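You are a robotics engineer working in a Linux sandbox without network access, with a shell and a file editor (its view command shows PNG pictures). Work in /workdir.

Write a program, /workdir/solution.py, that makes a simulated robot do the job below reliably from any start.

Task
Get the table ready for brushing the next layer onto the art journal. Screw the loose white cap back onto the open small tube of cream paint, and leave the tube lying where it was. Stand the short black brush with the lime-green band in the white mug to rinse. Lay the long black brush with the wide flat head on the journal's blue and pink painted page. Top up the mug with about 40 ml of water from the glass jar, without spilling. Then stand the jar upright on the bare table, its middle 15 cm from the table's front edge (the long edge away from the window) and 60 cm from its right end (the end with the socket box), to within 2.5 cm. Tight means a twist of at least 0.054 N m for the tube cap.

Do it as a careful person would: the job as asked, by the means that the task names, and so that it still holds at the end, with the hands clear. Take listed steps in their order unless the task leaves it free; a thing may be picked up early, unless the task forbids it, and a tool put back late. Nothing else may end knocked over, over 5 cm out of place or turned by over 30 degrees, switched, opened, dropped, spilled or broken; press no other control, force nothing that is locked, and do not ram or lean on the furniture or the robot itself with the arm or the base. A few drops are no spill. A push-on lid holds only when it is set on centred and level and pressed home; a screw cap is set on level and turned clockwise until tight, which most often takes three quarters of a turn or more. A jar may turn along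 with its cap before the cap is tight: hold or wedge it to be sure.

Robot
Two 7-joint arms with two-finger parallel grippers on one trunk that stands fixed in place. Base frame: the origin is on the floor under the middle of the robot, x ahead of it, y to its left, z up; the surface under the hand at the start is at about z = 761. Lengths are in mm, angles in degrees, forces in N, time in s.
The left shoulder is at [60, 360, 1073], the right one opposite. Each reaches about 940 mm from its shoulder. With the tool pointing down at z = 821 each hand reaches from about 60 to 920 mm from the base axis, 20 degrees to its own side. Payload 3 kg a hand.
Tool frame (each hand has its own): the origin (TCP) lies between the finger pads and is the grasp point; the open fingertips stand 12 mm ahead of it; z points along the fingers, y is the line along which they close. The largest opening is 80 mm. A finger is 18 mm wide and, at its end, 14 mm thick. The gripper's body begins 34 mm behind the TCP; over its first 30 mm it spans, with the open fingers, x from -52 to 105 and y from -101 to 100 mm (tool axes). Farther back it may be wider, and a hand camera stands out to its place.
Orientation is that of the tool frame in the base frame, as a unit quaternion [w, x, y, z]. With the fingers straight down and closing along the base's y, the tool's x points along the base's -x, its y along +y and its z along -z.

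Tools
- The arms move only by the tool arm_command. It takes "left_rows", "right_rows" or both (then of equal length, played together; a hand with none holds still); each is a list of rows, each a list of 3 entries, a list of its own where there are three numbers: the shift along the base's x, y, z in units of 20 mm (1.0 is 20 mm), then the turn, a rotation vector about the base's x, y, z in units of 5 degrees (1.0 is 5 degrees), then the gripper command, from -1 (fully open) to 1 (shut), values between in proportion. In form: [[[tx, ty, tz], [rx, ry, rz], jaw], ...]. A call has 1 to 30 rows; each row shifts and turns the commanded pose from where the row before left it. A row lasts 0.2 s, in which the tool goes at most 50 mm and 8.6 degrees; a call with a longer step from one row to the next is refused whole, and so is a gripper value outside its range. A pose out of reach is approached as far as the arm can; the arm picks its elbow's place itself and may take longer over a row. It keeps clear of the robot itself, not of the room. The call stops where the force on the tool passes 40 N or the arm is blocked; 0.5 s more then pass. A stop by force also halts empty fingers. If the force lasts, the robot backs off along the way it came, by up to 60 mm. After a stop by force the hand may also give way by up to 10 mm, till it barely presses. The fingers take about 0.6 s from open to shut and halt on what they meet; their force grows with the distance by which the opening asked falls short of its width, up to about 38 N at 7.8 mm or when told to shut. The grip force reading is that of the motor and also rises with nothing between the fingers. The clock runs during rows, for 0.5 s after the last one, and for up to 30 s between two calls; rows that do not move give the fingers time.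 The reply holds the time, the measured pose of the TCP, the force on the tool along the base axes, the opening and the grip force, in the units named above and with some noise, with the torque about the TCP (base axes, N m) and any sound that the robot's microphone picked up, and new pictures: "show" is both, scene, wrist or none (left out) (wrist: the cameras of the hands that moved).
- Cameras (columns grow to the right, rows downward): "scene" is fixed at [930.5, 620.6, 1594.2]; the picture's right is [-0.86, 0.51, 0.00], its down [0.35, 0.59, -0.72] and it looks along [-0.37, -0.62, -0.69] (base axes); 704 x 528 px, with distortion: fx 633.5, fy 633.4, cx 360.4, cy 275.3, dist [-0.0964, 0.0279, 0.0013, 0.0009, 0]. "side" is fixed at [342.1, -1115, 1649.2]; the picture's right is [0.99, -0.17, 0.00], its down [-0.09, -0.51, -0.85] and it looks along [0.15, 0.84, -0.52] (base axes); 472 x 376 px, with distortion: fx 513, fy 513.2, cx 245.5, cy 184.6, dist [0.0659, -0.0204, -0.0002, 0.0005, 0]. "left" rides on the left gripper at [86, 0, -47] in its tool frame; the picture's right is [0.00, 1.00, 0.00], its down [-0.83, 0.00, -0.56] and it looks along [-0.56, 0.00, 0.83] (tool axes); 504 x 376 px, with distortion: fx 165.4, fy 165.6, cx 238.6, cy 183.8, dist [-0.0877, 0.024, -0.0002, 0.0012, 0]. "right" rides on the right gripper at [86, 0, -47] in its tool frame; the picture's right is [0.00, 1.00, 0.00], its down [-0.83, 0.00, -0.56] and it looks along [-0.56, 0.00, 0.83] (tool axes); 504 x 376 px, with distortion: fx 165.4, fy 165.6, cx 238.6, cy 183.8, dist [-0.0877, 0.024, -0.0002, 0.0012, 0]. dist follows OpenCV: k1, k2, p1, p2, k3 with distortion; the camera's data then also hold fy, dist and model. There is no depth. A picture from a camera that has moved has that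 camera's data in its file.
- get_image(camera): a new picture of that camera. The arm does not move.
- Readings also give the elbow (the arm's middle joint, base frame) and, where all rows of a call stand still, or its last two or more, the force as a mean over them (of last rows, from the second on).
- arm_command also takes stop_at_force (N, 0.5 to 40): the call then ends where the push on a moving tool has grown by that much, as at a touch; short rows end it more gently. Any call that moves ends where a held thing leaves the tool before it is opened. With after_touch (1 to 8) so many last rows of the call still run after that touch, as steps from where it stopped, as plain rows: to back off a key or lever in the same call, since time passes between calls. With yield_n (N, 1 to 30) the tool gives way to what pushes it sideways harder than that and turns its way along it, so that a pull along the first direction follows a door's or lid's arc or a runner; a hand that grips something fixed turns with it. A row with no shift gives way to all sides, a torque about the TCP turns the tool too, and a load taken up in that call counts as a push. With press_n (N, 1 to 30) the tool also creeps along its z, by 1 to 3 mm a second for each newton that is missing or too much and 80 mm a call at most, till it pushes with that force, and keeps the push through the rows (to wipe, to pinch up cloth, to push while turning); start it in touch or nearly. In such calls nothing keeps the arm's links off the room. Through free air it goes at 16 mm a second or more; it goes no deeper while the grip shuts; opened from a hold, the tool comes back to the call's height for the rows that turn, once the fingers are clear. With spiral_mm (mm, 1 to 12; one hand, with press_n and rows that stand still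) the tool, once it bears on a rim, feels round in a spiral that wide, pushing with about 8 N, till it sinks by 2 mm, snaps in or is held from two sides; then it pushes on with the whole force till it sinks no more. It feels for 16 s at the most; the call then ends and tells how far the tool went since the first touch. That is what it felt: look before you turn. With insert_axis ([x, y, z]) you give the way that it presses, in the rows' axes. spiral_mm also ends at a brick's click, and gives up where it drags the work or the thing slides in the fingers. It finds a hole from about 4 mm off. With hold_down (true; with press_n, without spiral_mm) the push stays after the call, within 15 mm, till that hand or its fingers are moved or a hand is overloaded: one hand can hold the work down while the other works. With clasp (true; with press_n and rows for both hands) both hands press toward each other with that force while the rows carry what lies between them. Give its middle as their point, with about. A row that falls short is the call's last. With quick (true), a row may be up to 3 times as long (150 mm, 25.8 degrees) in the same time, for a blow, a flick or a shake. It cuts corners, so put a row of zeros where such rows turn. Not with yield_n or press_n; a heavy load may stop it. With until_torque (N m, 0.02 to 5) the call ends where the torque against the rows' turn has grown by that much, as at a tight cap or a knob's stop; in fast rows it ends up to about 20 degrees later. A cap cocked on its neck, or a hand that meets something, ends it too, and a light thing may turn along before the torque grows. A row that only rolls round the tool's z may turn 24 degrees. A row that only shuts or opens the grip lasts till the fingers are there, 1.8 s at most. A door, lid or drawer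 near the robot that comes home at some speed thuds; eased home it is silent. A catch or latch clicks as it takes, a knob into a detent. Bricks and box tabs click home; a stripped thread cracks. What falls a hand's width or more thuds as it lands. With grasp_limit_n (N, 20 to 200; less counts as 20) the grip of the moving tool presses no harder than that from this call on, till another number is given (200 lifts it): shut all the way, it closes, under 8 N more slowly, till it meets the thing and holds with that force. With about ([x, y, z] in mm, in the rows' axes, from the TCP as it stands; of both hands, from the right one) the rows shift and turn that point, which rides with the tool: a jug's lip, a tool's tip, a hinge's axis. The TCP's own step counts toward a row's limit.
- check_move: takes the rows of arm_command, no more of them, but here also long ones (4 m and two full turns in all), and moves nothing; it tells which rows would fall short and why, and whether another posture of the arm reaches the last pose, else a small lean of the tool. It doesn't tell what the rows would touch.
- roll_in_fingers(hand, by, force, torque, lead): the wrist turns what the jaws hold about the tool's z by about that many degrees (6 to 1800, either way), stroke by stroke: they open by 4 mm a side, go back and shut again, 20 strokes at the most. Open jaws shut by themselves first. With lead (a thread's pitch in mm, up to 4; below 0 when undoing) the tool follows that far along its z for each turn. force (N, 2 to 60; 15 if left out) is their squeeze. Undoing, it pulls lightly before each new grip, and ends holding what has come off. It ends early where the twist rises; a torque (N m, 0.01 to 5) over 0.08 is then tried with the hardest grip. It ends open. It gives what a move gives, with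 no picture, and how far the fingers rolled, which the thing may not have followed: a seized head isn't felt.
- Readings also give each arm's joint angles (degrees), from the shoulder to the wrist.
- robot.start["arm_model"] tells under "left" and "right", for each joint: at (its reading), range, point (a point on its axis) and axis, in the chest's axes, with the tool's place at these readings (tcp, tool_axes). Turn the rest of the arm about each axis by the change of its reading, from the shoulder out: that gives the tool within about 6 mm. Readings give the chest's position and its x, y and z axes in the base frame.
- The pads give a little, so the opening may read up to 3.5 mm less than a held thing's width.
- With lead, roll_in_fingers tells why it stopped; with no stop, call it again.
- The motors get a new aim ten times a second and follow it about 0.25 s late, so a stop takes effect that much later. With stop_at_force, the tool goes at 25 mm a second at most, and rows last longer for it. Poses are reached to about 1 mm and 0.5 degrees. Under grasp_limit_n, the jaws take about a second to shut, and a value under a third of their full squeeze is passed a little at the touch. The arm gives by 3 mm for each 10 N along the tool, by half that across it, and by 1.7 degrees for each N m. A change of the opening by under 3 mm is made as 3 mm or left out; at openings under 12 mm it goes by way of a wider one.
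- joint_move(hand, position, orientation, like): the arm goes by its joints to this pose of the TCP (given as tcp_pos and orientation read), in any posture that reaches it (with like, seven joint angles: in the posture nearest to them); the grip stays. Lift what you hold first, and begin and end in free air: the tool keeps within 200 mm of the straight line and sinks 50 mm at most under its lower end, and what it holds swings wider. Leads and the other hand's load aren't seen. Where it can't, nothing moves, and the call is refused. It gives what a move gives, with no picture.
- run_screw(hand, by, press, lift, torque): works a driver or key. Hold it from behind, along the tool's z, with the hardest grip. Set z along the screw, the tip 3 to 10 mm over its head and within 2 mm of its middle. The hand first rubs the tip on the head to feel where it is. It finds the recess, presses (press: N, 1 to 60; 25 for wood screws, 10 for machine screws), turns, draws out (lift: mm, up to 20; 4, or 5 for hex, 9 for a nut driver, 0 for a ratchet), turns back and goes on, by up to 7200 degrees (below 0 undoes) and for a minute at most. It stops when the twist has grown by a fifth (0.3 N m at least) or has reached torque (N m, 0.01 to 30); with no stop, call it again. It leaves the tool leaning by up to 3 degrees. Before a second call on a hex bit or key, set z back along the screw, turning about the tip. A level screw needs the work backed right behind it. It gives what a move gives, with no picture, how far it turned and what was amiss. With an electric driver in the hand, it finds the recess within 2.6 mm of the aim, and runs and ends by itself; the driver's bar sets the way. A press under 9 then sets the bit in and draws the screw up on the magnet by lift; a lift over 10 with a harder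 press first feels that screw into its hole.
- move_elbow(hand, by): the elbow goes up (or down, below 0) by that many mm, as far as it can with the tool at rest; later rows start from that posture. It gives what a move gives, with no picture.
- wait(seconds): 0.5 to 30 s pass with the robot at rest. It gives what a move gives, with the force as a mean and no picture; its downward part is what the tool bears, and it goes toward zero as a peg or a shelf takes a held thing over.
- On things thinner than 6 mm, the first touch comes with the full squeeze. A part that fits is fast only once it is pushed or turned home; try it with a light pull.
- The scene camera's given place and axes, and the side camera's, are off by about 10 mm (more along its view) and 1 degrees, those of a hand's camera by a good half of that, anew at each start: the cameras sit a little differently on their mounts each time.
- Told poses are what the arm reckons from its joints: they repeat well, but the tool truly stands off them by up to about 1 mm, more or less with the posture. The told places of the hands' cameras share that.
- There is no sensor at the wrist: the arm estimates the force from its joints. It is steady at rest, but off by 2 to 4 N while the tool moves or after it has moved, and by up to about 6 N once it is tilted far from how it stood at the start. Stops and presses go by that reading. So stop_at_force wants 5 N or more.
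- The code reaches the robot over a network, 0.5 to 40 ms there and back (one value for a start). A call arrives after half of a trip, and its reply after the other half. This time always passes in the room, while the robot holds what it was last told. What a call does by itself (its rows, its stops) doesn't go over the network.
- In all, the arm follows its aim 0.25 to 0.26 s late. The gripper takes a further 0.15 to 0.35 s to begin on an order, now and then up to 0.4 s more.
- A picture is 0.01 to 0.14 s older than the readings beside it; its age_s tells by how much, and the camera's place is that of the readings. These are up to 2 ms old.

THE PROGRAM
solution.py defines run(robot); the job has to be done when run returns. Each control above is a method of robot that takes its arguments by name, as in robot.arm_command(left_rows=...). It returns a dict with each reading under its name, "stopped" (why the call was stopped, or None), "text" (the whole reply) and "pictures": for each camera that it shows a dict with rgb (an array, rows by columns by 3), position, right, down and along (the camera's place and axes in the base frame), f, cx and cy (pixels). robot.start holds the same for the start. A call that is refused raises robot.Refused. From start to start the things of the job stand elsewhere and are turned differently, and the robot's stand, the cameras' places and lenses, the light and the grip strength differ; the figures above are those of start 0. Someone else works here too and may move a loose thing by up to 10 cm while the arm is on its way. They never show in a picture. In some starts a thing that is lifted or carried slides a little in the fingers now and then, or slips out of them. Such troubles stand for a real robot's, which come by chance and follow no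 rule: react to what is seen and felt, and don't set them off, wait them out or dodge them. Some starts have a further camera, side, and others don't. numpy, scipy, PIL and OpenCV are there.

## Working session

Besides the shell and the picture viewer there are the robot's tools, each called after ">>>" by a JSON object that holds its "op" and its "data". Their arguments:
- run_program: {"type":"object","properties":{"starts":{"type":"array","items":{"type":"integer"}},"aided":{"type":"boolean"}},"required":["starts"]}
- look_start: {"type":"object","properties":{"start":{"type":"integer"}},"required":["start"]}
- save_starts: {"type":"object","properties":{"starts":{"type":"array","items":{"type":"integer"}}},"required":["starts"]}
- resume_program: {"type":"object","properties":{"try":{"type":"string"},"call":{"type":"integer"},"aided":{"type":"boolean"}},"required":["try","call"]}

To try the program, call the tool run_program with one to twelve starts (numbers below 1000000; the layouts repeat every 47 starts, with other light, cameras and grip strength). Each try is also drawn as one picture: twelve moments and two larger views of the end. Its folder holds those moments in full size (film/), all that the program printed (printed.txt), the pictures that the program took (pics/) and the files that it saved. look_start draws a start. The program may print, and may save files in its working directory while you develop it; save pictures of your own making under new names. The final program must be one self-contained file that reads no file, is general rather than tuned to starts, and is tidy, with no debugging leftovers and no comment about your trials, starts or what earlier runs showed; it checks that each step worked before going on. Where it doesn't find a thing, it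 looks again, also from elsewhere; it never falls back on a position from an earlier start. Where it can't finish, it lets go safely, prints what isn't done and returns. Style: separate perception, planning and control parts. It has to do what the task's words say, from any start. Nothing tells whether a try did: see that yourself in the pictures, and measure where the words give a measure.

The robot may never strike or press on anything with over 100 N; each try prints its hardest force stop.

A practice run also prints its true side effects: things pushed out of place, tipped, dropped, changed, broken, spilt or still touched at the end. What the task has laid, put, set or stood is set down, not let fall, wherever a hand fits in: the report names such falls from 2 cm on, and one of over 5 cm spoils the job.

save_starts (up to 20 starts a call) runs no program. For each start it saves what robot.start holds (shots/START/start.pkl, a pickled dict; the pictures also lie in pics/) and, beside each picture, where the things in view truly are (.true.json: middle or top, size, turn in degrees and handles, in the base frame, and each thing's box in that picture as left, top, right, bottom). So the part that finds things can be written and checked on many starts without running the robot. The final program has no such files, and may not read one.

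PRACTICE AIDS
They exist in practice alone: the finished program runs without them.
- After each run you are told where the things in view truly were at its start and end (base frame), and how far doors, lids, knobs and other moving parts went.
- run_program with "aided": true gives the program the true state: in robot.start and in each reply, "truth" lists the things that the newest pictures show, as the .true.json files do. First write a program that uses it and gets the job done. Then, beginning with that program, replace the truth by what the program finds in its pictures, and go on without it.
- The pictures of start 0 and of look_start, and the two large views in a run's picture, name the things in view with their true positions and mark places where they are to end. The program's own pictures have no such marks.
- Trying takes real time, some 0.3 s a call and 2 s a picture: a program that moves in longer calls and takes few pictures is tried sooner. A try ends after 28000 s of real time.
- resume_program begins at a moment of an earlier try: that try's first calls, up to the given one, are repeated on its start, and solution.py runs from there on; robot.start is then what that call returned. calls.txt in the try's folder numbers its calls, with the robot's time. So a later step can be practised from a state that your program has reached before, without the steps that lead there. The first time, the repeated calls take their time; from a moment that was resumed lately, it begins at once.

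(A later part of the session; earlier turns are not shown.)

```bash
cd /workdir && cat src/p2a.py src/p2b.py
```

```text
# ======================================================================================
# Perception
# ======================================================================================

WOOD_TINT, MUG_TINT = np.log([[1.22, 1.0, 0.72], [1.07, 1.0, 0.98]])


@dataclass
class Camera:
    """What is learnt about a hand's camera: its shift and turn on the mount, and its colour cast."""
    mount: np.ndarray = field(default_factory=lambda: np.zeros(6))
    cast: np.ndarray = field(default_factory=lambda: np.zeros(3, np.float32))


class View:
    """A picture from a hand's camera, as logarithms of brightness, with the geometry to read it at 3D points."""

    def __init__(self, camera, picture, tool, opening):
        self.camera, self.tool, self.opening = camera, tool, opening
        self.matrix = np.array([[picture["f"], 0, picture["cx"]], [0, picture["fy"], picture["cy"]], [0, 0, 1.0]])
        self.distortion = np.array(picture["dist"], float)
        axes = np.transpose([picture["right"], picture["down"], picture["along"]])
        self.told = pose(picture["position"], Rotation.from_matrix(axes).as_matrix())
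        self.raw = np.log(picture["rgb"].astype(np.float32) + 12)
        self.adjust()

    def place(self, mount):
        self.pose = self.told @ pose(mount[:3], rotation(mount[3:]))
        self.centre = self.pose[:3, 3]

    def adjust(self):
        """Applies what is known of the camera, and blanks out the gripper."""
        self.place(self.camera.mount)
        self.image = np.dstack([self.raw - self.camera.cast, np.zeros(self.raw.shape[:2], np.float32)]).astype(np.float32)
        self.image[:2] = self.image[-2:] = self.image[:, :2] = self.image[:, -2:] = np.nan
        for side in (-1, 1):
            pad, link = ([(x, side * (self.opening / 2 + y), z) for x in (-11, 11) for y, z in outline]
                         for outline in (((-1, 13), (15, 13), (-1, -12), (19, -12)), ((2, -10), (19, -10), (10, -36), (42, -36))))
            self.blank(carried(self.tool, np.array(pad)))
            self.blank(carried(self.tool, np.array(link)))
        self.image[int(self.project(carried(self.tool, np.array([[14.0, 0, -33]])))[0, 1]) - 8:] = np.nan

    def outline_mask(self, points, margin=0):
        mask = np.zeros(self.raw.shape[:2], np.uint8)
        pixels = self.project(points).reshape(-1, 2)
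        pixels = pixels[np.isfinite(pixels[:, 0])]
        if len(pixels) > 2:
            hull = cv2.convexHull(np.rint(pixels).astype(np.int32))
            cv2.fillConvexPoly(mask, hull, 1)
            cv2.polylines(mask, [hull], True, 1, 2 * margin + 1)
        return mask > 0

    def blank(self, points, margin=4):
        self.image[self.outline_mask(points, margin)] = np.nan

    def project(self, points):
        """Pixels of points in the base frame; not a number for points behind the camera or far aside."""
        local = (points - self.centre) @ self.pose[:3, :3]
        depth = np.where(local[..., 2] > 0.35 * np.hypot(local[..., 0], local[..., 1]), local[..., 2], np.nan)
        x, y = local[..., 0] / depth, local[..., 1] / depth
        k1, k2, p1, p2, k3 = self.distortion
        r2 = x * x + y * y
        radial = 1 + r2 * (k1 + r2 * (k2 + r2 * k3))
        bent = np.stack([x * radial + 2 * p1 * x * y + p2 * (r2 + 2 * x * x), y * radial + p1 * (r2 + 2 * y * y) + 2 * p2 * x * y], -1)
        return bent * self.matrix.diagonal()[:2] + self.matrix[:2, 2]

    def bearings(self, pixels):
        """Directions of the pixels in the camera's own frame."""
        flat = cv2.undistortPointsIter(np.asarray(pixels, float).reshape(-1, 1, 2), self.matrix, self.distortion, None, None, (3, 40, 1e-9))
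        return np.hstack([flat[:, 0], np.ones((len(flat), 1))])

    def on_plane(self, bearings, z):
        rays = bearings @ self.pose[:3, :3].T
        return self.centre + rays * ((z - self.centre[2]) / rays[:, 2])[:, None]

    def colours(self, points):
        """The picture's colours at the points; not a number where they are hidden or out of view."""
        pixels = np.nan_to_num(self.project(points), nan=-9.0).astype(np.float32).reshape(-1, 2)
        padded = np.resize(pixels, (len(pixels) // 1000 + 1, 1000, 2))
        values = cv2.remap(self.image, padded, None, cv2.INTER_LINEAR, borderValue=(np.nan,) * 4)
        return values.reshape(-1, 4)[:len(pixels), :3].reshape(points.shape)

    def sharpness(self, points):
        """Pixels for each mm of a level surface at the points, in the worse direction."""
        offset = self.centre - points
        return self.matrix[0, 0] * offset[..., 2] / (offset ** 2).sum(-1)


def blurred(image, sigma):
    """Gaussian blur that leaves out what is not a number."""
    known = np.isfinite(image)
    total, weight = (cv2.GaussianBlur(part.astype(np.float32), (0, 0), sigma) for part in (np.where(known, image, 0), known))
    return np.where(known, total / np.maximum(weight, 1e-6), np.nan)


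def texture(view, points):
    colours = view.colours(points)
    colours[view.sharpness(points) < 0.17] = np.nan
    return blurred(colours, 0.7) - blurred(colours, 5)


def peak_offset(before, peak, after):
    return (before - after) / (2 * (before - 2 * peak + after) - 1e-9)


def matched_patches(first, second, reach, half=9):
    """Cells of one top view, and where the same patches lie in another."""
    usable = cv2.erode((np.isfinite(first[..., 0]) & np.isfinite(second[..., 0])).astype(np.uint8), np.ones((2 * half + 5,) * 2),
                       borderValue=0)
    wide = half + reach
    first, second = np.nan_to_num(first), np.pad(np.nan_to_num(second), ((wide, wide), (wide, wide), (0, 0)))
    corners = cv2.goodFeaturesToTrack(first[..., 1].copy(), 90, 0.003, 12, mask=usable, blockSize=7) if usable.any() else None
    pairs = []
    for column, row in [] if corners is None else corners[:, 0].astype(int):
        fit = cv2.matchTemplate(second[row:row + 2 * wide + 1, column:column + 2 * wide + 1],
                                first[row - half:row + half + 1, column - half:column + half + 1], cv2.TM_CCOEFF_NORMED)
        i, j = np.unravel_index(fit.argmax(), fit.shape)
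        if fit[i, j] > 0.75 and 0 < i < 2 * reach and 0 < j < 2 * reach:
            pairs.append((row, column, row + i - reach + peak_offset(*fit[i - 1:i + 2, j]),
                          column + j - reach + peak_offset(*fit[i, j - 1:j + 2])))
    return np.array(pairs).reshape(-1, 4)


def calibrate(views):
    """Finds how the cameras sit on their mounts, such that all views show the same table."""
    cameras = list({id(view.camera): view.camera for view in views}.values())
    slots = [6 * [id(camera) for camera in cameras].index(id(view.camera)) for view in views]
    grid = Grid(200, 1060, -700, 640, 1.6)
    state = np.concatenate([camera.mount for camera in cameras])
    doubt = np.array([6.0, 6, 6, 0.6, 0.6, 0.6] * len(cameras))

    def misfit(state):
        for view, slot in zip(views, slots):
            view.place(state[slot:slot + 6])
        gaps = [(a.on_plane(at_a, TABLE) - b.on_plane(at_b, TABLE))[:, :2].ravel() / grid.step for a, b, at_a, at_b in matches]
        return np.concatenate(gaps + [state / doubt])

    for reach, tolerance in ((17, 1.0), (5, 0.4)):
        tops, matches = [texture(view, grid.points(TABLE)) for view in views], []
        for (a, top_a), (b, top_b) in itertools.combinations(zip(views, tops), 2):
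            pairs = matched_patches(top_a, top_b, reach)
            if len(pairs) > 4:
                matches.append([a, b] + [view.bearings(view.project(np.c_[grid.place(*cells.T), np.full(len(cells), TABLE)]))
                                         for view, cells in ((a, pairs[:, :2]), (b, pairs[:, 2:]))])
        state = least_squares(misfit, state, loss="cauchy", f_scale=tolerance).x
        misfit(state)
    for view, slot in zip(views, slots):
        view.camera.mount = state[slot:slot + 6]
        view.adjust()


def balance_colours(views):
    """Sets each camera's colour cast so that the commonest colour near the robot, the wood, looks the same in all."""
    points = Grid(280, 460, -500, 500, 5.0).points(TABLE).reshape(-1, 3)
    for camera in {id(view.camera): view.camera for view in views}.values():
        colours = np.vstack([view.colours(points) for view in views if view.camera is camera])
        tints = colours[np.isfinite(colours[:, 0])] - colours[np.isfinite(colours[:, 0]), 1:2]
        camera.cast = (camera.cast + np.median(tints, 0) - WOOD_TINT).astype(np.float32)
    for view in views:
        view.adjust()


# ---- how the things look. A tone weighs the three colours so that the expected contrast comes to about 1.

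DARK, PALE, GLASS, YELLOW = np.array([[-0.45, -0.45, 0], [-1.4, 0, 2.8], [-3.0, 0, 5], [1.0, 3, -4]])
GREEN, LIME, PINK, BLUE, VIOLET, TAN = np.array([[-6.0, 6, 0], [-0.5, 2, -1.5], [2.0, -4, 2], [-2.5, 0, 2.5], [0, -4, 4.0], [-3.0, 8, -5]])
X_AXIS, Y_AXIS = np.eye(3)[:2]


@dataclass
class Cue:
    """Pairs of points in a thing's frame. The first of each pair shows more of the tone than the second."""
    more: np.ndarray
    less: np.ndarray
    tone: np.ndarray
    weight: float = 1.0


def points_at(x, y, z):
    return np.stack(combinations(*map(np.atleast_1d, (x, y, z))), -1).astype(float)


def border(points, outward, tone, gap, weight=1.0):
    return Cue(points - gap * outward, points + gap * outward, tone, weight)


def flanks(eye, centres, widths, depths, tone, gap, weight=1.0):
    """Both outlines of a rod as the eye sees them; its half width lies along y."""
    outward = unit(np.cross(centres[-1] - centres[0], centres - eye))
    reach = np.sqrt(widths ** 2 * outward[..., 1] ** 2 + depths ** 2 * (1 - outward[..., 1] ** 2))[..., None]
    more, less = (np.concatenate([centres + outward * offset, centres - outward * offset], -2)
                  for offset in ((reach - gap).clip(0), reach + gap))
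    return Cue(more, less, tone, weight)


def drum_outline(eye, radius, height):
    """The outline of an upright cylinder, and the level directions away from it."""
    outward = ring(1, 0, 32)
    facing = ((eye - outward * radius) * outward).sum(-1, keepdims=True) > 0
    return outward * radius + UP * height * ~facing, outward


def cap_cues(eye, gap):
    return [border(*drum_outline(eye, CAP_RADIUS - 0.3, CAP_HEIGHT - 1.5), PALE, gap),
            Cue(ring(9, CAP_HEIGHT), ring(CAP_RADIUS + 12, 6), PALE, 0.5)]


def bore_cues(_eye, _gap):
    """The dark hole of a cap that lies on its top."""
    return [Cue(ring(3, CAP_HEIGHT), ring(13, CAP_HEIGHT), 3 * DARK)]


def tipped_cap_cues(eye, gap):
    """The cap standing on its rim, with its axis along x."""
    middle, lying = UP * CAP_RADIUS, pose([-CAP_HEIGHT / 2, 0, CAP_RADIUS], turn(Y_AXIS, 90))
    mirror = np.where(eye * X_AXIS < 0, -1, 1)
    outline = carried(lying, drum_outline(carried(np.linalg.inv(lying), eye * mirror), CAP_RADIUS - 0.3, CAP_HEIGHT)[0]) * mirror
    sight = unit(middle - eye)
    return [border(outline, unit(np.cross(sight, np.cross(outline - middle, sight))), PALE, gap),
            Cue(ring(5, 2 * CAP_RADIUS - 2), ring(CAP_RADIUS + 14, CAP_RADIUS), PALE, 0.5)]


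def tube_cues(eye, gap):
    along = np.linspace(-61, 46, 14)
    centres = along[:, None] * [1, 0, np.tan(np.radians(TUBE_SLOPE))] + UP * 10.5
    widths, depths = np.interp(along, [-65, 50], [23, TUBE_RADIUS]), np.interp(along, [-53, 0, 50], [1, 11.5, TUBE_RADIUS])
    stripe = points_at([-25, -10, 5, 20], -10, 0) + np.outer([14, 19, 23, 27], UP)
    return [flanks(eye, centres[:7], widths[:7], depths[:7], PALE, gap), flanks(eye, centres[7:], widths[7:], depths[7:], PALE, gap),
            border(points_at(-65, np.linspace(-20, 20, 7), 1.5), -X_AXIS, PALE, gap),
            Cue(stripe, stripe * [1, -1, 1], TAN, 0.4)]


def handle_cue(eye, along, radii, height, gap):
    radii = np.interp(along, *radii)
    return flanks(eye, points_at(along, 0, height), radii, radii, DARK, gap, 2.0)


def lime_band_cues(eye, gap, stop, height=4.5):
    """The short brush's handle, from its end up to the stop."""
    band = points_at([-80, -77, -74], 0, height)
    return [handle_cue(eye, np.linspace(-66, stop, 12), ([-87, 15, 42], [2.8, 4.6, 4.2]), height, gap),
            Cue(band, band + X_AXIS * 17, LIME), border(points_at(-70.5, 0, height + 1.5), X_AXIS, LIME, gap, 0.3)]


def short_brush_cues(eye, gap):
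    return lime_band_cues(eye, gap, 38) + [border(points_at(42, [-1, 1], 7), X_AXIS, DARK, gap, 0.5),
                                           Cue(points_at(83, [-2, 2], 5), points_at(60, [-1, 1], 6), PINK, 0.5)]


def long_brush_cues(eye, gap):
    along = np.r_[np.linspace(-110, -2, 12), 34, 41, 48]
    head = points_at(109, [-6, -2, 2, 6], 7)
    return [handle_cue(eye, along, ([-115, -10, 53], [3, 5.8, 5]), 6, gap),
            border(points_at([-115, 53], 0, 8), np.outer([-1, 1], X_AXIS), DARK, gap, 0.7),
            Cue(np.vstack([head, head]), np.vstack([head - X_AXIS * 16, head + X_AXIS * 17]), DARK)]


def mug_cues(_eye, gap):
    outward = ring(1, 0, 40)
    return [Cue(ring(MUG_BORE - gap, MUG_HEIGHT, 40), ring(MUG_BORE + min(gap, 2), MUG_HEIGHT, 40), DARK, 2.0),
            Cue(outward * 26 + UP * MUG_HEIGHT, ring(MUG_BORE + 2, MUG_HEIGHT, 40), DARK)]


def glass_ring_cues(eye, gap):
    """The bright rings of the jar's rim and thread."""
    cues = []
    for radius, z, thickness in JAR_RINGS:
        centres = ring(radius, z, 32)
        outward = unit(np.cross(np.cross(UP, centres), centres - eye))
        more, less = (np.concatenate([centres + outward * offset, centres - outward * offset], -2)
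                      for offset in (max(thickness - gap, 0), thickness + gap))
        cues.append(Cue(more, less, GLASS, 1.5 if z == JAR_RINGS[0][1] else 0.5))
    return cues


def jar_cues(eye, gap):
    radii = np.full(6, JAR_RADIUS)
    base = turn(UP, yaw_of(eye[..., 0, :]))[..., None, :, :] @ heading(np.linspace(-60, 60, 12))[..., None]
    from_aside = np.clip(np.mean(np.hypot(eye[..., 0], eye[..., 1]) / eye[..., 2]) / 0.3, 0.1, 1)
    return [flanks(eye, points_at(0, 0, np.linspace(12, 48, 6)), radii, radii, DARK * 2, gap, from_aside),
            border(base[..., 0] * JAR_RADIUS + UP * 5, base[..., 0], DARK * 2, gap, 0.6 * from_aside)] + glass_ring_cues(eye, gap)


def page_cues(_eye, gap):
    along, top = np.linspace(-95, 95, 20), PAGE_HEIGHT
    sides = points_at(along, [-PAGE_WIDTH / 2, PAGE_WIDTH / 2], top)
    ends = points_at([-PAGE_LENGTH / 2, PAGE_LENGTH / 2], np.linspace(-70, 70, 15), top)
    return [border(sides, np.sign(sides * Y_AXIS), GLASS * 0.6, gap), border(ends, np.sign(ends * X_AXIS), GLASS * 0.6, gap),
            Cue(points_at(along, [-64, 64], top), points_at(along, [-6, 6], top), BLUE)]


@dataclass
class Looks:
    """How a thing is searched for: as a patch of one tone in a top view at some height, then by its cues."""
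    cues: object
    least_score: float
    tone: np.ndarray
    height: float
    length: float
    width: float
    surround: float
    ahead: float = 0.0
    aside: float = 0.0

    @property
    def round(self):
        return self.length == self.width

    def outside(self, offsets, yaw):
        """How far points lie outside the patch, given their offsets from its middle."""
        local = np.abs(np.abs(offsets @ turn(UP, yaw)[:2, :2]) - [0, self.aside])
        return np.linalg.norm(local, axis=-1) - self.width / 2 if self.round else (local - [self.length / 2, self.width / 2]).max(-1)


LOOKS = {"page": Looks(page_cues, 0.3, BLUE, PAGE_HEIGHT, PAGE_LENGTH, 22, 16, aside=63),
         "mug": Looks(mug_cues, 0.35, DARK, MUG_HEIGHT, 76, 76, 5),
         "jar": Looks(jar_cues, 0.3, DARK, 20, 68, 68, 14),
         "tube": Looks(tube_cues, 0.52, PALE, 12, 118, 39, 10, -5),
         "cap": Looks(cap_cues, 0.55, PALE, 15, 34, 34, 10),
         "tipped cap": Looks(tipped_cap_cues, 0.55, PALE, 22, 20, 34, 10),
         "long brush": Looks(long_brush_cues, 0.44, DARK, 6, 168, 9, 6, -31),
         "short brush": Looks(short_brush_cues, 0.44, DARK, 4.5, 112, 7, 6, -14)}


# ---- finding things

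MOVED_REACH = 114.0


def evidence(views, cues, frames, spread=0.0):
    """How well the views bear out the cues in each of the frames, from -1 to 1, and the share of them that is seen."""
    total = weight = seen = 0.0
    for view in views:
        eye = carried(np.linalg.inv(frames), view.centre[None])
        pixel = float(np.linalg.norm(eye, axis=-1).mean()) / view.matrix[0, 0]
        parts = cues(eye, max(spread, 1.1 * pixel))
        pairs = [np.stack(np.broadcast_arrays(carried(frames, cue.more), carried(frames, cue.less))) for cue in parts]
        more, less = view.colours(np.concatenate(pairs, -2))
        counts = [pair.shape[-2] for pair in pairs]
        support = np.tanh(((more - less) * np.repeat([cue.tone for cue in parts], counts, 0)).sum(-1))
        shares = np.isfinite(support) * np.repeat([cue.weight / count for cue, count in zip(parts, counts)], counts)
        total = total + (np.nan_to_num(support) * shares).sum(-1) / pixel ** 2
        weight = weight + shares.sum(-1) / pixel ** 2
        seen = np.maximum(seen, shares.sum(-1) / sum(cue.weight for cue in parts))
    return total / np.maximum(weight, 1e-9) * np.minimum(1, seen / 0.4), seen


def climb(score, start, scales, steps):
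    """Pattern search for the best parameters, by ever smaller steps; score takes parameter sets and the step."""
    best = np.array(start, float)
    moves = np.stack(combinations(*[[0.0, -scale, scale] if scale else [0.0] for scale in scales]), -1)
    for step in steps:
        for _ in range(4):
            choice = int(np.argmax(score(best + moves * step, step)))
            best = best + moves[choice] * step
            if not choice:
                break
    return best


def top_view(views, grid, z, tone):
    """The tone that most views show on a level plane, each view taken against its own surroundings."""
    points = grid.points(z)
    layers = np.array([np.where(view.sharpness(points) > 0.14, view.colours(points) @ tone, np.nan) for view in views], np.float32)
    coarse = [blurred(layer[::6, ::6], 10 / grid.step) for layer in layers]
    layers -= [cv2.resize(np.nan_to_num(layer, nan=np.nan_to_num(layer).sum() / max(np.isfinite(layer).sum(), 1)), grid.shape[::-1])
               for layer in coarse]
    return median_of(layers)


def median_of(layers):
    """The median along the first axis, leaving out what is not a number."""
    ordered, count = np.sort(layers, 0), np.isfinite(layers).sum(0)[None]
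    return sum(np.take_along_axis(ordered, index.clip(0), 0)[0] for index in ((count - 1) // 2, count // 2)) / 2


def likely_spots(views, looks, grid, floor, count):
    """The places and turns at which the thing's patch stands out most in the top view."""
    image = np.nan_to_num(top_view(views, grid, floor + looks.height, looks.tone)).clip(-1.2, 1.2)
    reach = int((np.hypot(looks.length / 2, looks.width / 2 + looks.aside) + looks.surround) / grid.step) + 1
    offsets = np.moveaxis(np.mgrid[-reach:reach + 1, -reach:reach + 1], 0, -1) * grid.step
    yaws, responses = [0.0] if looks.round else np.arange(0, 180, min(8, 35 * looks.width / looks.length + 1.5)), []
    for yaw in yaws:
        inner, outer = ((0.5 - (looks.outside(offsets, yaw) - margin) / grid.step).clip(0, 1) for margin in (0, looks.surround))
        kernel = inner / inner.sum() - (outer - inner) / (outer - inner).sum()
        responses.append(cv2.filter2D(image, -1, kernel, borderType=cv2.BORDER_CONSTANT))
    best, turns, places, spots = np.max(responses, 0), np.argmax(responses, 0), grid.points(0)[..., :2], []
    for _ in range(count):
        cell = np.unravel_index(best.argmax(), best.shape)
        yaw = yaws[turns[cell]]
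        spots += [Spot(*(places[cell] - looks.ahead * heading(way)[:2]), wrap(way)) for way in [yaw, yaw + 180][:2 - looks.round]]
        offsets = places - places[cell]
        best[(looks.outside(offsets, yaw) < 5) | (np.linalg.norm(offsets, axis=-1) < 15)] = -np.inf
    return spots


def resting_frames(name, places, page):
    """Frames of a thing at places given as x, y and yaw. It may lie on the journal, and a brush may lean on it."""
    frames = pose(places * [1, 1, 0] + UP * TABLE, turn(UP, places[:, 2]))
    if page is None or name in ("page", "mug", "jar"):
        return frames
    along = np.linspace(-0.5, 0.5, 21) * BRUSH_LENGTH.get(name, 0.0)
    over = on_page(page, carried(frames.mean(0), np.outer(along, X_AXIS)), -2)
    if over[10] or not over.any():
        return shifted(frames, UP * PAGE_HEIGHT * over[10])
    edge = along[over][np.abs(along[over]).argmin()]
    slope = PAGE_HEIGHT / (edge + np.sign(edge) * along[-1])
    return frames @ pose(UP * abs(slope) * along[-1], turn(-Y_AXIS, np.degrees(slope)))


def fitted(views, name, spot, page, steps=(3.0, 1.5, 0.7, 0.3)):
    """The spot near the given one that the views bear out best, and how well they do."""
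    looks = LOOKS[name]

    def score(places, spread):
        return evidence(views, looks.cues, resting_frames(name, places, page), spread)[0]

    best = climb(score, [spot.x, spot.y, spot.yaw], [1, 1, 0 if looks.round else np.degrees(2 / looks.length)], steps)
    return Spot(*map(float, best)), float(score(best[None], 0.0)[0])


def best_fit(views, name, spots, page):
    rough = sorted((fitted(views, name, spot, page, (4.0,)) for spot in spots), key=lambda fit: -fit[1])
    return max((fitted(views, name, spot, page) for spot, _ in rough[:4]), key=lambda fit: fit[1])


def spots_on_table(views, name, grid, page, count):
    floors = [TABLE] if page is None or name in ("page", "mug", "jar") else [TABLE, TABLE + PAGE_HEIGHT]
    return [spot for floor in floors for spot in likely_spots(views, LOOKS[name], grid, floor, count)]


def spots_nearby(views, name, spot, page):
    """Where a thing may have been moved to: the best places for it as it lay, and those that a top view suggests."""
    places = Grid.around(spot, MOVED_REACH, 6.0).points(spot.yaw).reshape(-1, 3)
    scores = evidence(views, LOOKS[name].cues, resting_frames(name, places, None), 4.0)[0]
    grid = Grid.around(spot, MOVED_REACH + LOOKS[name].length / 2, 1.5)
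    return [Spot(*places[i]) for i in np.argsort(-scores)[:4]] + spots_on_table(views, name, grid, page, 4)


def share_seen(views, name, spot, page):
    return evidence(views, LOOKS[name].cues, resting_frames(name, np.array([[spot.x, spot.y, spot.yaw]]), page))[1][0]


def is_upturned(views, cap, page):
    return evidence(views, bore_cues, resting_frames("cap", np.array([[cap.x, cap.y, 0.0]]), page))[0][0] > 0.5
```

```bash
cd /workdir && cat src/p2c.py src/p2d.py; cat tmp/roll.py; cat tmp/edge.py
```

```text
def likeness(colours, tint, tolerance):
    """From 1 for colours of this tint, however bright, down to 0 for others."""
    return np.exp(-((colours - colours[..., 1:2] - tint) ** 2).sum(-1) / tolerance ** 2)


def table_edge(views, inside, yaws, length, reach):
    """The first straight line, going from a point towards one of the yaws, at which the wood ends. Gives a spot on it."""
    depths, outward = np.arange(0.0, reach, 2), heading(yaws)[:, None, None]
    points = inside + depths[:, None, None] * outward + np.linspace(-0.5, 0.5, 24)[:, None] * length * heading(yaws + 90)[:, None, None]
    layers = []
    for view in views:
        wood, inner, outer = (view.colours(points + offset * outward) for offset in (-14, -2.5, 2.5))
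        step = likeness(wood, WOOD_TINT, 0.15) * np.tanh(1.5 * np.linalg.norm(inner - outer, axis=-1))
        layers.append(np.where(view.sharpness(points) > 0.14, step, np.nan))
    strength = ndimage.gaussian_filter1d(np.nan_to_num(median_of(np.array(layers))).mean(-1), 1.5, 1)
    if strength.max() < 0.1:
        return None
    first = np.argmax(strength.max(0) > 0.5 * strength.max())
    way, depth = np.unravel_index(strength[:, :first + 12].argmax(), (len(yaws), len(depths[:first + 12])))
    return Spot(*(inside + depths[depth] * heading(yaws[way]))[:2], yaws[way])


def find_jar_goal(views, page):
    front = table_edge(views, page.point(TABLE - 1) * [1, 0, 1] - X_AXIS * 150, 180 + np.arange(-8, 8.1, 0.5), 600, 450)
    if front is None:
        return None
    end = table_edge(views, front.point(TABLE - 1, -JAR_FROM_FRONT) + heading(front.yaw + 90) * 350, np.array([front.yaw + 90]), 220, 700)
    return end and Spot(*end.point(0.0, -JAR_FROM_RIGHT)[:2])


def handle_direction(views, mug):
    """The side on which the views show a thin grey loop beside the mug."""
    loop = np.array([[48, 54, 61, 65, 67, 68, 67, 64, 60, 54], [0.0] * 10, [80, 80, 76, 70, 63, 55, 48, 40, 32, 27]]).T
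    yaws = np.arange(-180.0, 180, 3)
    points, ridges = carried(pose(mug.point(TABLE), turn(UP, yaws)), loop), []
    for view in views:
        across = 8.5 * unit(np.cross(np.gradient(points, axis=1), points - view.centre))
        middle, left, right = (view.colours(points + side * across) for side in (0, -1, 1))
        ridge = np.linalg.norm(2 * middle - left - right, axis=-1) - np.linalg.norm(left - right, axis=-1)
        greyer = np.minimum((middle - left) @ VIOLET, (middle - right) @ VIOLET)
        support = likeness(middle, MUG_TINT, 0.1) * (np.tanh(3 * ridge) + np.tanh(3 * greyer))
        sight = points[..., None, :] + np.arange(0, 150, 6)[:, None] * unit(view.centre - points)[..., None, :] - mug.point(TABLE)
        hidden = ((np.linalg.norm(sight[..., :2], axis=-1) < MUG_RADIUS + 3) & (sight[..., 2] < MUG_HEIGHT + 3)).any(-1)
        ridges.append(np.where(hidden, np.nan, support * view.sharpness(points) ** 2))
    ridges = np.concatenate(ridges, 1)
    score = np.nansum(ridges - np.nanmedian(ridges), 1) / np.sqrt(np.isfinite(ridges).sum(1) + 4)
    return float(yaws[ndimage.gaussian_filter1d(score, 0.8, mode="wrap").argmax()])


def height_map(views, hidden):
    """For each cell of the table, the height at which the views agree best on its colour.

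    The hidden point sets are blanked out of the views.
    """
    views = [copy.copy(view) for view in views]
    for view in views:
        view.image = cv2.GaussianBlur(view.image, (0, 0), 0.6)
        for points in hidden:
            view.blank(points, 2)

    def layers(z):
        points = CLUTTER_GRID.points(TABLE + z)
        return np.array([np.where(view.sharpness(points)[..., None] > 0.16, view.colours(points), np.nan) for view in views])

    def discord(colours):
        return np.nansum(np.minimum(np.linalg.norm(colours - median_of(colours), axis=-1), 0.4), 0)

    ground = layers(0)
    exposures = median_of((ground - median_of(ground)).reshape(len(views), -1, 3).transpose(1, 0, 2))[:, None, None]
    ground -= exposures
    heights, gains = np.arange(0.0, 100, 6), []
    for z in heights:
        raised = layers(z) - exposures + 0 * ground
        gain = (discord(ground + 0 * raised) - discord(raised)) / (np.isfinite(raised[..., 0]).sum(0) + 1)
        gain -= 0.25 * np.nan_to_num(likeness(median_of(raised), WOOD_TINT, 0.15)) * (z > 0)
        gains.append(cv2.GaussianBlur(gain.astype(np.float32), (0, 0), 1.8) - 0.0009 * z - 0.008 * (z > 0))
    best = heights[np.argmax(gains, 0)].astype(np.float32)
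    return cv2.morphologyEx(cv2.medianBlur(best, 5), cv2.MORPH_OPEN, np.ones((3, 3)))


def find_clutter(views, scene):
    """The heights of whatever stands on the table besides the things of the job."""
    things, cells = scene.things, CLUTTER_GRID.points(0)[..., :2]
    heights = height_map(views, [things[name].point(TABLE) + np.vstack([ring(radius + 2, 0), ring(radius + 2, top)])
                                 for name, radius, top in (("mug", MUG_RADIUS, MUG_HEIGHT), ("jar", JAR_RADIUS, JAR_HEIGHT))])
    keep = (heights > 12) & (cells > [scene.jar_goal.x - JAR_FROM_FRONT + 40, scene.jar_goal.y - JAR_FROM_RIGHT]).all(-1)
    for name, spot in things.items():
        if name in BRUSH_LENGTH:
            keep &= (np.abs((cells - [spot.x, spot.y]) @ turn(UP, spot.yaw)[:2, :2]) > [BRUSH_LENGTH[name] / 2 + 14, 14]).any(-1)
        elif name != "page":
            keep &= LOOKS[name].outside(cells - [spot.x, spot.y], spot.yaw) > 22
    labels, _ = ndimage.label(keep)
    keep &= (np.bincount(labels.ravel()) > 30)[labels]
    return cv2.dilate(np.where(keep, heights + 6, 0).astype(np.float32), np.ones((3, 3)))


def find_neck(views, guess):
    """The tip of the upright tube's neck, where a dot of paint lies in a white ring."""
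    def score(tips, _=None):
        dot, white = (np.array([view.colours(tips[:, None] + ring(radius, 0, 12)) @ YELLOW for view in views]) for radius in (1.5, 4.3))
        return np.nan_to_num(np.tanh(dot - white)).mean((0, 2))

    across = np.arange(-12, 12.1, 1.5)
    tips = guess + points_at(across, across, np.arange(-21, 12.1, 1.5))
    tip = climb(score, tips[score(tips).argmax()], [1, 1, 1], (0.8, 0.4, 0.2))
    return tip if score(tip[None])[0] > 0.45 else None


def standing_frames(mug, stances):
    """Frames of the short brush in the mug, given the side on which it leans on the rim and the place of its tip."""
    rim = mug.point(TABLE + MUG_HEIGHT) + heading(stances[:, 0]) * (MUG_BORE - 4)
    tip = mug.point(TABLE + MUG_FLOOR + 3) + heading(stances[:, 0]) * stances[:, 1:2] + heading(stances[:, 0] + 90) * stances[:, 2:]
    down = unit(tip - rim)
    level = unit(np.cross(UP, down))
    return pose(tip - down * BRUSH_LENGTH["short brush"] / 2, np.stack([down, level, np.cross(down, level)], -1))


def find_standing_brush(views, mug, least_score):
    """The tip and the end of the short brush as it leans in the mug, if it is there."""
    def score(stances, spread):
        return evidence(views, lambda eye, gap: lime_band_cues(eye, gap, -30, 0.0), standing_frames(mug, stances), spread)[0]

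    stances = np.stack(combinations(np.arange(0.0, 360, 6), np.arange(-38, 1, 9.5), np.arange(-27, 28, 9)), -1)
    stances = stances[np.hypot(stances[:, 1], stances[:, 2]) < MUG_BORE + 2]
    fits = np.array([climb(score, stances[i], [2, 2, 2], (1.5, 0.7)) for i in np.argsort(-score(stances, 3.0))[:6]])
    scores = score(fits, 0.0)
    ends = carried(standing_frames(mug, fits)[scores.argmax()], np.outer([0.5, -0.5], X_AXIS) * BRUSH_LENGTH["short brush"])
    return ends if scores.max() > least_score else None


def band_has_shifted(before, after):
    """Whether the lime band of the pinched short brush shows elsewhere between the fingers than it did before."""
    def band_row(view):
        window = view.outline_mask(carried(view.tool, points_at([-36, 36], [-4, 4], [-4, 16])))
        lime = window * ((view.raw - view.camera.cast) @ LIME)
        rows = np.nonzero(lime > max(0.7, lime.max() / 2))[0]
        return rows.mean() if len(rows) > 5 else np.nan

    return abs(np.nan_to_num(band_row(after)) - band_row(before)) > 4


def find_held_jar(view, held):
    """The tool's pose in the frame of the jar, which may have slid between the pads, from the bright rings of its neck."""
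    def frames(slides):
        return view.tool @ shifted(np.linalg.inv(held), slides)

    def score(slides, spread):
        return evidence([view], glass_ring_cues, frames(slides), spread)[0]

    slides = points_at(np.arange(-24, 24.1, 1.5), 0, np.arange(-12, 12.1, 1.5))
    fits = np.array([climb(score, start, [1, 0.5, 1], (1.0, 0.5, 0.25)) for start in (np.zeros(3), slides[score(slides, 1.0).argmax()])])
    scores = score(fits, 0.0) - [0, 0.03]
    return np.linalg.inv(frames(fits)[scores.argmax()]) @ view.tool if scores.max() > 0.25 else held


def water_level(view, spot):
    """How high the water stands in the jar, seen from above; None if its outline is not clear.

    The jar's rings tell how far off it is. The water is a green disc with a dark edge.
    """
    def rings(shifts, spread):
        return evidence([view], glass_ring_cues, pose(spot.point(TABLE) + shifts, np.eye(3)), spread)[0]

    def outline(shifts, _=None):
        inner, edge, beside, outer = (view.colours(base + shifts[:, None] + ring(WATER_RADIUS + offset, 0, 72))
                                      for offset in (-1.2, -0.45, 0.45, 1.5))
        green_within, green_without = (np.tanh(4 * colours @ GREEN + 1.2) for colours in (inner, outer))
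        return np.nan_to_num(np.tanh(5 * (edge - beside) @ DARK).clip(0) + (green_within - green_without) / 2).mean(1)

    base = spot.point(TABLE) + climb(rings, np.zeros(3), [1, 1, 1], (1.0, 0.5, 0.25, 0.12))
    across = np.arange(-1.5, 1.6, 0.5)
    shifts = points_at(across, across, np.arange(25, 88.1, 1))
    best = climb(outline, shifts[outline(shifts).argmax()], [0.5, 0.5, 1], (0.4, 0.2, 0.1))
    return float(best[2]) if outline(best[None])[0] > 0.5 else None


class Sight:
    """Keeps the scene up to date from the pictures that the hands take."""
    WORK_AREA = Grid(290, 1080, -560, 560, 2.0)
    LEAST_STRICTNESS = 0.75

    def __init__(self, scene):
        self.scene = scene
        self.cameras = {side: Camera() for side in SIDES}
        self.strictness = 1.0

    def view(self, side, picture, tool, opening):
        return View(self.cameras[side], picture, tool, opening)

    def take_in(self, views):
        """Reads the whole table from the views of a survey; gives the names of what it could not find.

        Fainter evidence will do for a thing that is where it was last seen, and after surveys in vain.
        """
        scene, things, standing = self.scene, {}, None
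        if scene.clutter is None:
            calibrate(views)
            balance_colours(views)
        for name in THINGS:
            if name == "cap" and scene.capped or name == "short brush" and standing is not None:
                continue
            name, spot, score = self.search(views, name, things.get("page"))
            things[name] = spot
            unmoved = name in scene.things and scene.things[name].distance(spot) < 12
            if score < LOOKS[name].least_score * (0.6 if unmoved else self.strictness):
                self.strictness = max(self.LEAST_STRICTNESS, self.strictness - 0.04)
                return [name]
            if name == "mug":
                things[name] = replace(spot, yaw=handle_direction(views, spot))
                strictness = self.strictness if scene.standing_brush is None else self.LEAST_STRICTNESS
                standing = find_standing_brush(views, things[name], 0.35 * strictness)
        scene.jar_goal = scene.jar_goal or find_jar_goal(views, things["page"])
        if scene.jar_goal is None:
            return ["the table's edges"]
        scene.things, scene.standing_brush, self.strictness = things, standing, 1.0
        scene.cap_upturned = "cap" in things and is_upturned(views, things["cap"], things["page"])
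        scene.clutter = find_clutter(views, scene)
        return []

    def search(self, views, name, page):
        """The name, the best spot and the score of a thing. A cap that fits badly may be standing on its rim."""
        known = [self.scene.things[name]] if name in self.scene.things else []
        spot, score = best_fit(views, name, spots_on_table(views, name, self.WORK_AREA, page, 8) + known, page)
        if name == "cap" and score < 0.64:
            tipped = self.search(views, "tipped cap", page)
            if tipped[2] > 0.74 * self.strictness:
                return tipped
        return name, spot, score

    def follow(self, name, views):
        """Updates a thing from ever newer views, and the tall things near it; tells whether the thing is still to be seen."""
        for other in {"mug", "jar"} & set(self.scene.things) - {name}:
            self.relocate(other, views[-1], 0.45)
        found = self.relocate(name, views[-1], LOOKS[name].least_score)
        if found == "in place":
            spot, score = fitted(views, name, self.scene.things[name], self.scene.things["page"])
            if score > LOOKS[name].least_score:
                self.put(name, spot)
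        return found != "lost"

    def relocate(self, name, view, least_score):
        """Checks a thing against one view, and looks round for it where its known place fits less than well."""
        known, page = self.scene.things[name], self.scene.things["page"]
        if share_seen([view], name, known, page) < 0.5:
            return "hidden"
        score = fitted([view], name, known, page)[1]
        if score < least_score + 0.1:
            spot, better = best_fit([view], name, spots_nearby([view], name, known, page), page)
            if better > max(score + 0.2, least_score) and share_seen([view], name, spot, page) > 0.6:
                self.put(name, spot)
                return "moved"
        return "in place" if score > 0.6 * least_score else "lost"

    def put(self, name, spot):
        scene, known = self.scene, self.scene.things[name]
        if LOOKS[name].round:
            spot = replace(spot, yaw=known.yaw)
        elif name in ("page", "tipped cap"):
            spot = replace(spot, yaw=known.yaw + wrap(2 * (spot.yaw - known.yaw)) / 2)
        if name == "mug" and scene.standing_brush is not None:
            scene.standing_brush = scene.standing_brush + spot.point(0.0) - known.point(0.0)
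        scene.things[name] = spot
import sys
sys.argv=sys.argv[:1]
exec(open('/workdir/tmp/heads.py').read().split("if __name__")[0])
RED=np.array([1.3,-1.3,0])
def head_roll(view, brush):
    def frames(stances):
        return pose(brush.point(TABLE + PAGE_HEIGHT + 6), turn(UP, brush.yaw)) @ pose(stances * [1, 1, 0], turn(X_AXIS, stances[:, 2]))
    def cues(_eye, gap):
        return [border(points_at(100, np.linspace(-7, 7, 11), 2), -X_AXIS, RED, gap)]
    def score(stances, spread):
        return evidence([view], cues, frames(stances), spread)[0]
    stances = points_at(np.arange(-8, 8.1, 1), [-2,0,2], np.arange(-48, 48.1, 6))
    best=climb(score, stances[score(stances, 1.0).argmax()], [1, 0, 6], (0.5, 0.25, 0.12))
    return best, score(best[None],0.)[0]
def pics(d):
    P=[]
    for f in sorted(glob.glob(d+'/pics/*.json'),key=lambda f:int(os.path.basename(f).split('_')[0])):
        if f.endswith('true.json'): continue
        n,side=os.path.basename(f)[:-5].split('_')[:2]
        if side=='left' and int(n)>0: P.append((int(n),side,json.load(open(f)),f))
    return P

import re,ast
if __name__=='__main__':
 for base,ds in (('runs/059_start159',['runs/061_start159','runs/062_start159']),('runs/059_start160',['runs/060_start160','runs/063_start160'])):
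    P,view,vs=load(base)
    page=best_fit(vs,'page',spots_on_table(vs,'page',Sight.WORK_AREA,None,8),None)[0]
    for d in ds:
        TT=[ast.literal_eval(m) for m in re.findall(r'\[\(\[.*?\)\]',open(d+'/printed.txt').read())]
        for p,T in zip(pics(d)[1:],TT):
            c,yaw,tilt=T[0]; v=view(p,0.)
            if v.tool[2,3]<808: continue
            s0=Spot(*(np.array(c[:2])+8*heading(yaw)[:2]),yaw)
            s,sc=fitted([v],'long brush',s0,page)
            print(p[3][5:],'z',round(v.tool[2,3]),'tilt',tilt,'fit',np.round([s.x-s0.x,s.y-s0.y,s.yaw-s0.yaw],1),round(sc,2),round(share_seen([v],'long brush',s,page),2),head_roll(v,s))
exec(open('/workdir/tmp/heads.py').read().split("if __name__")[0])
def edgewise_tube_cues(eye, gap):
    along = np.linspace(-61, 46, 14)
    heights, widths = np.interp(along, [-65, 50], [23, TUBE_RADIUS]), np.interp(along, [-53, 0, 50], [1, 11.5, TUBE_RADIUS])
    centres = np.outer(along, X_AXIS) + np.outer(heights, UP)
    return [flanks(eye, centres[part], widths[part], heights[part], PALE, gap) for part in (slice(7), slice(7, 14))]
LOOKS['edgewise tube']=Looks(edgewise_tube_cues, 0.52, PALE, 24, 112, 26, 10, -5)
def both(vs,page,tag):
    out=[]
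    for n in ('tube','edgewise tube'):
        s,sc=best_fit(vs,n,spots_on_table(vs,n,Sight.WORK_AREA,page,8),page); out.append((np.round([s.x,s.y,s.yaw],1),round(sc,2)))
    print(tag,*out,flush=True)
if __name__=='__main__':
    P,view,vs=load('runs/059_start46')
    page=best_fit(vs,'page',spots_on_table(vs,'page',Sight.WORK_AREA,None,8),None)[0]
    both(vs,page,'first')
    for a,b in ((112,154),(207,247),(297,337)):
        w=[view(p) for p in P if a<=p[0]<=b]; both(w,page,(a,len(w)))
    print('flat model at the true place',[fitted(w,'tube',Spot(440,78,y),page) for y in (-79,101)])
    for s in (154,158,159,161,165):
        P,view,vs=load(f'runs/059_start{s}')
        page=best_fit(vs,'page',spots_on_table(vs,'page',Sight.WORK_AREA,None,8),None)[0]
        both(vs,page,s)
```

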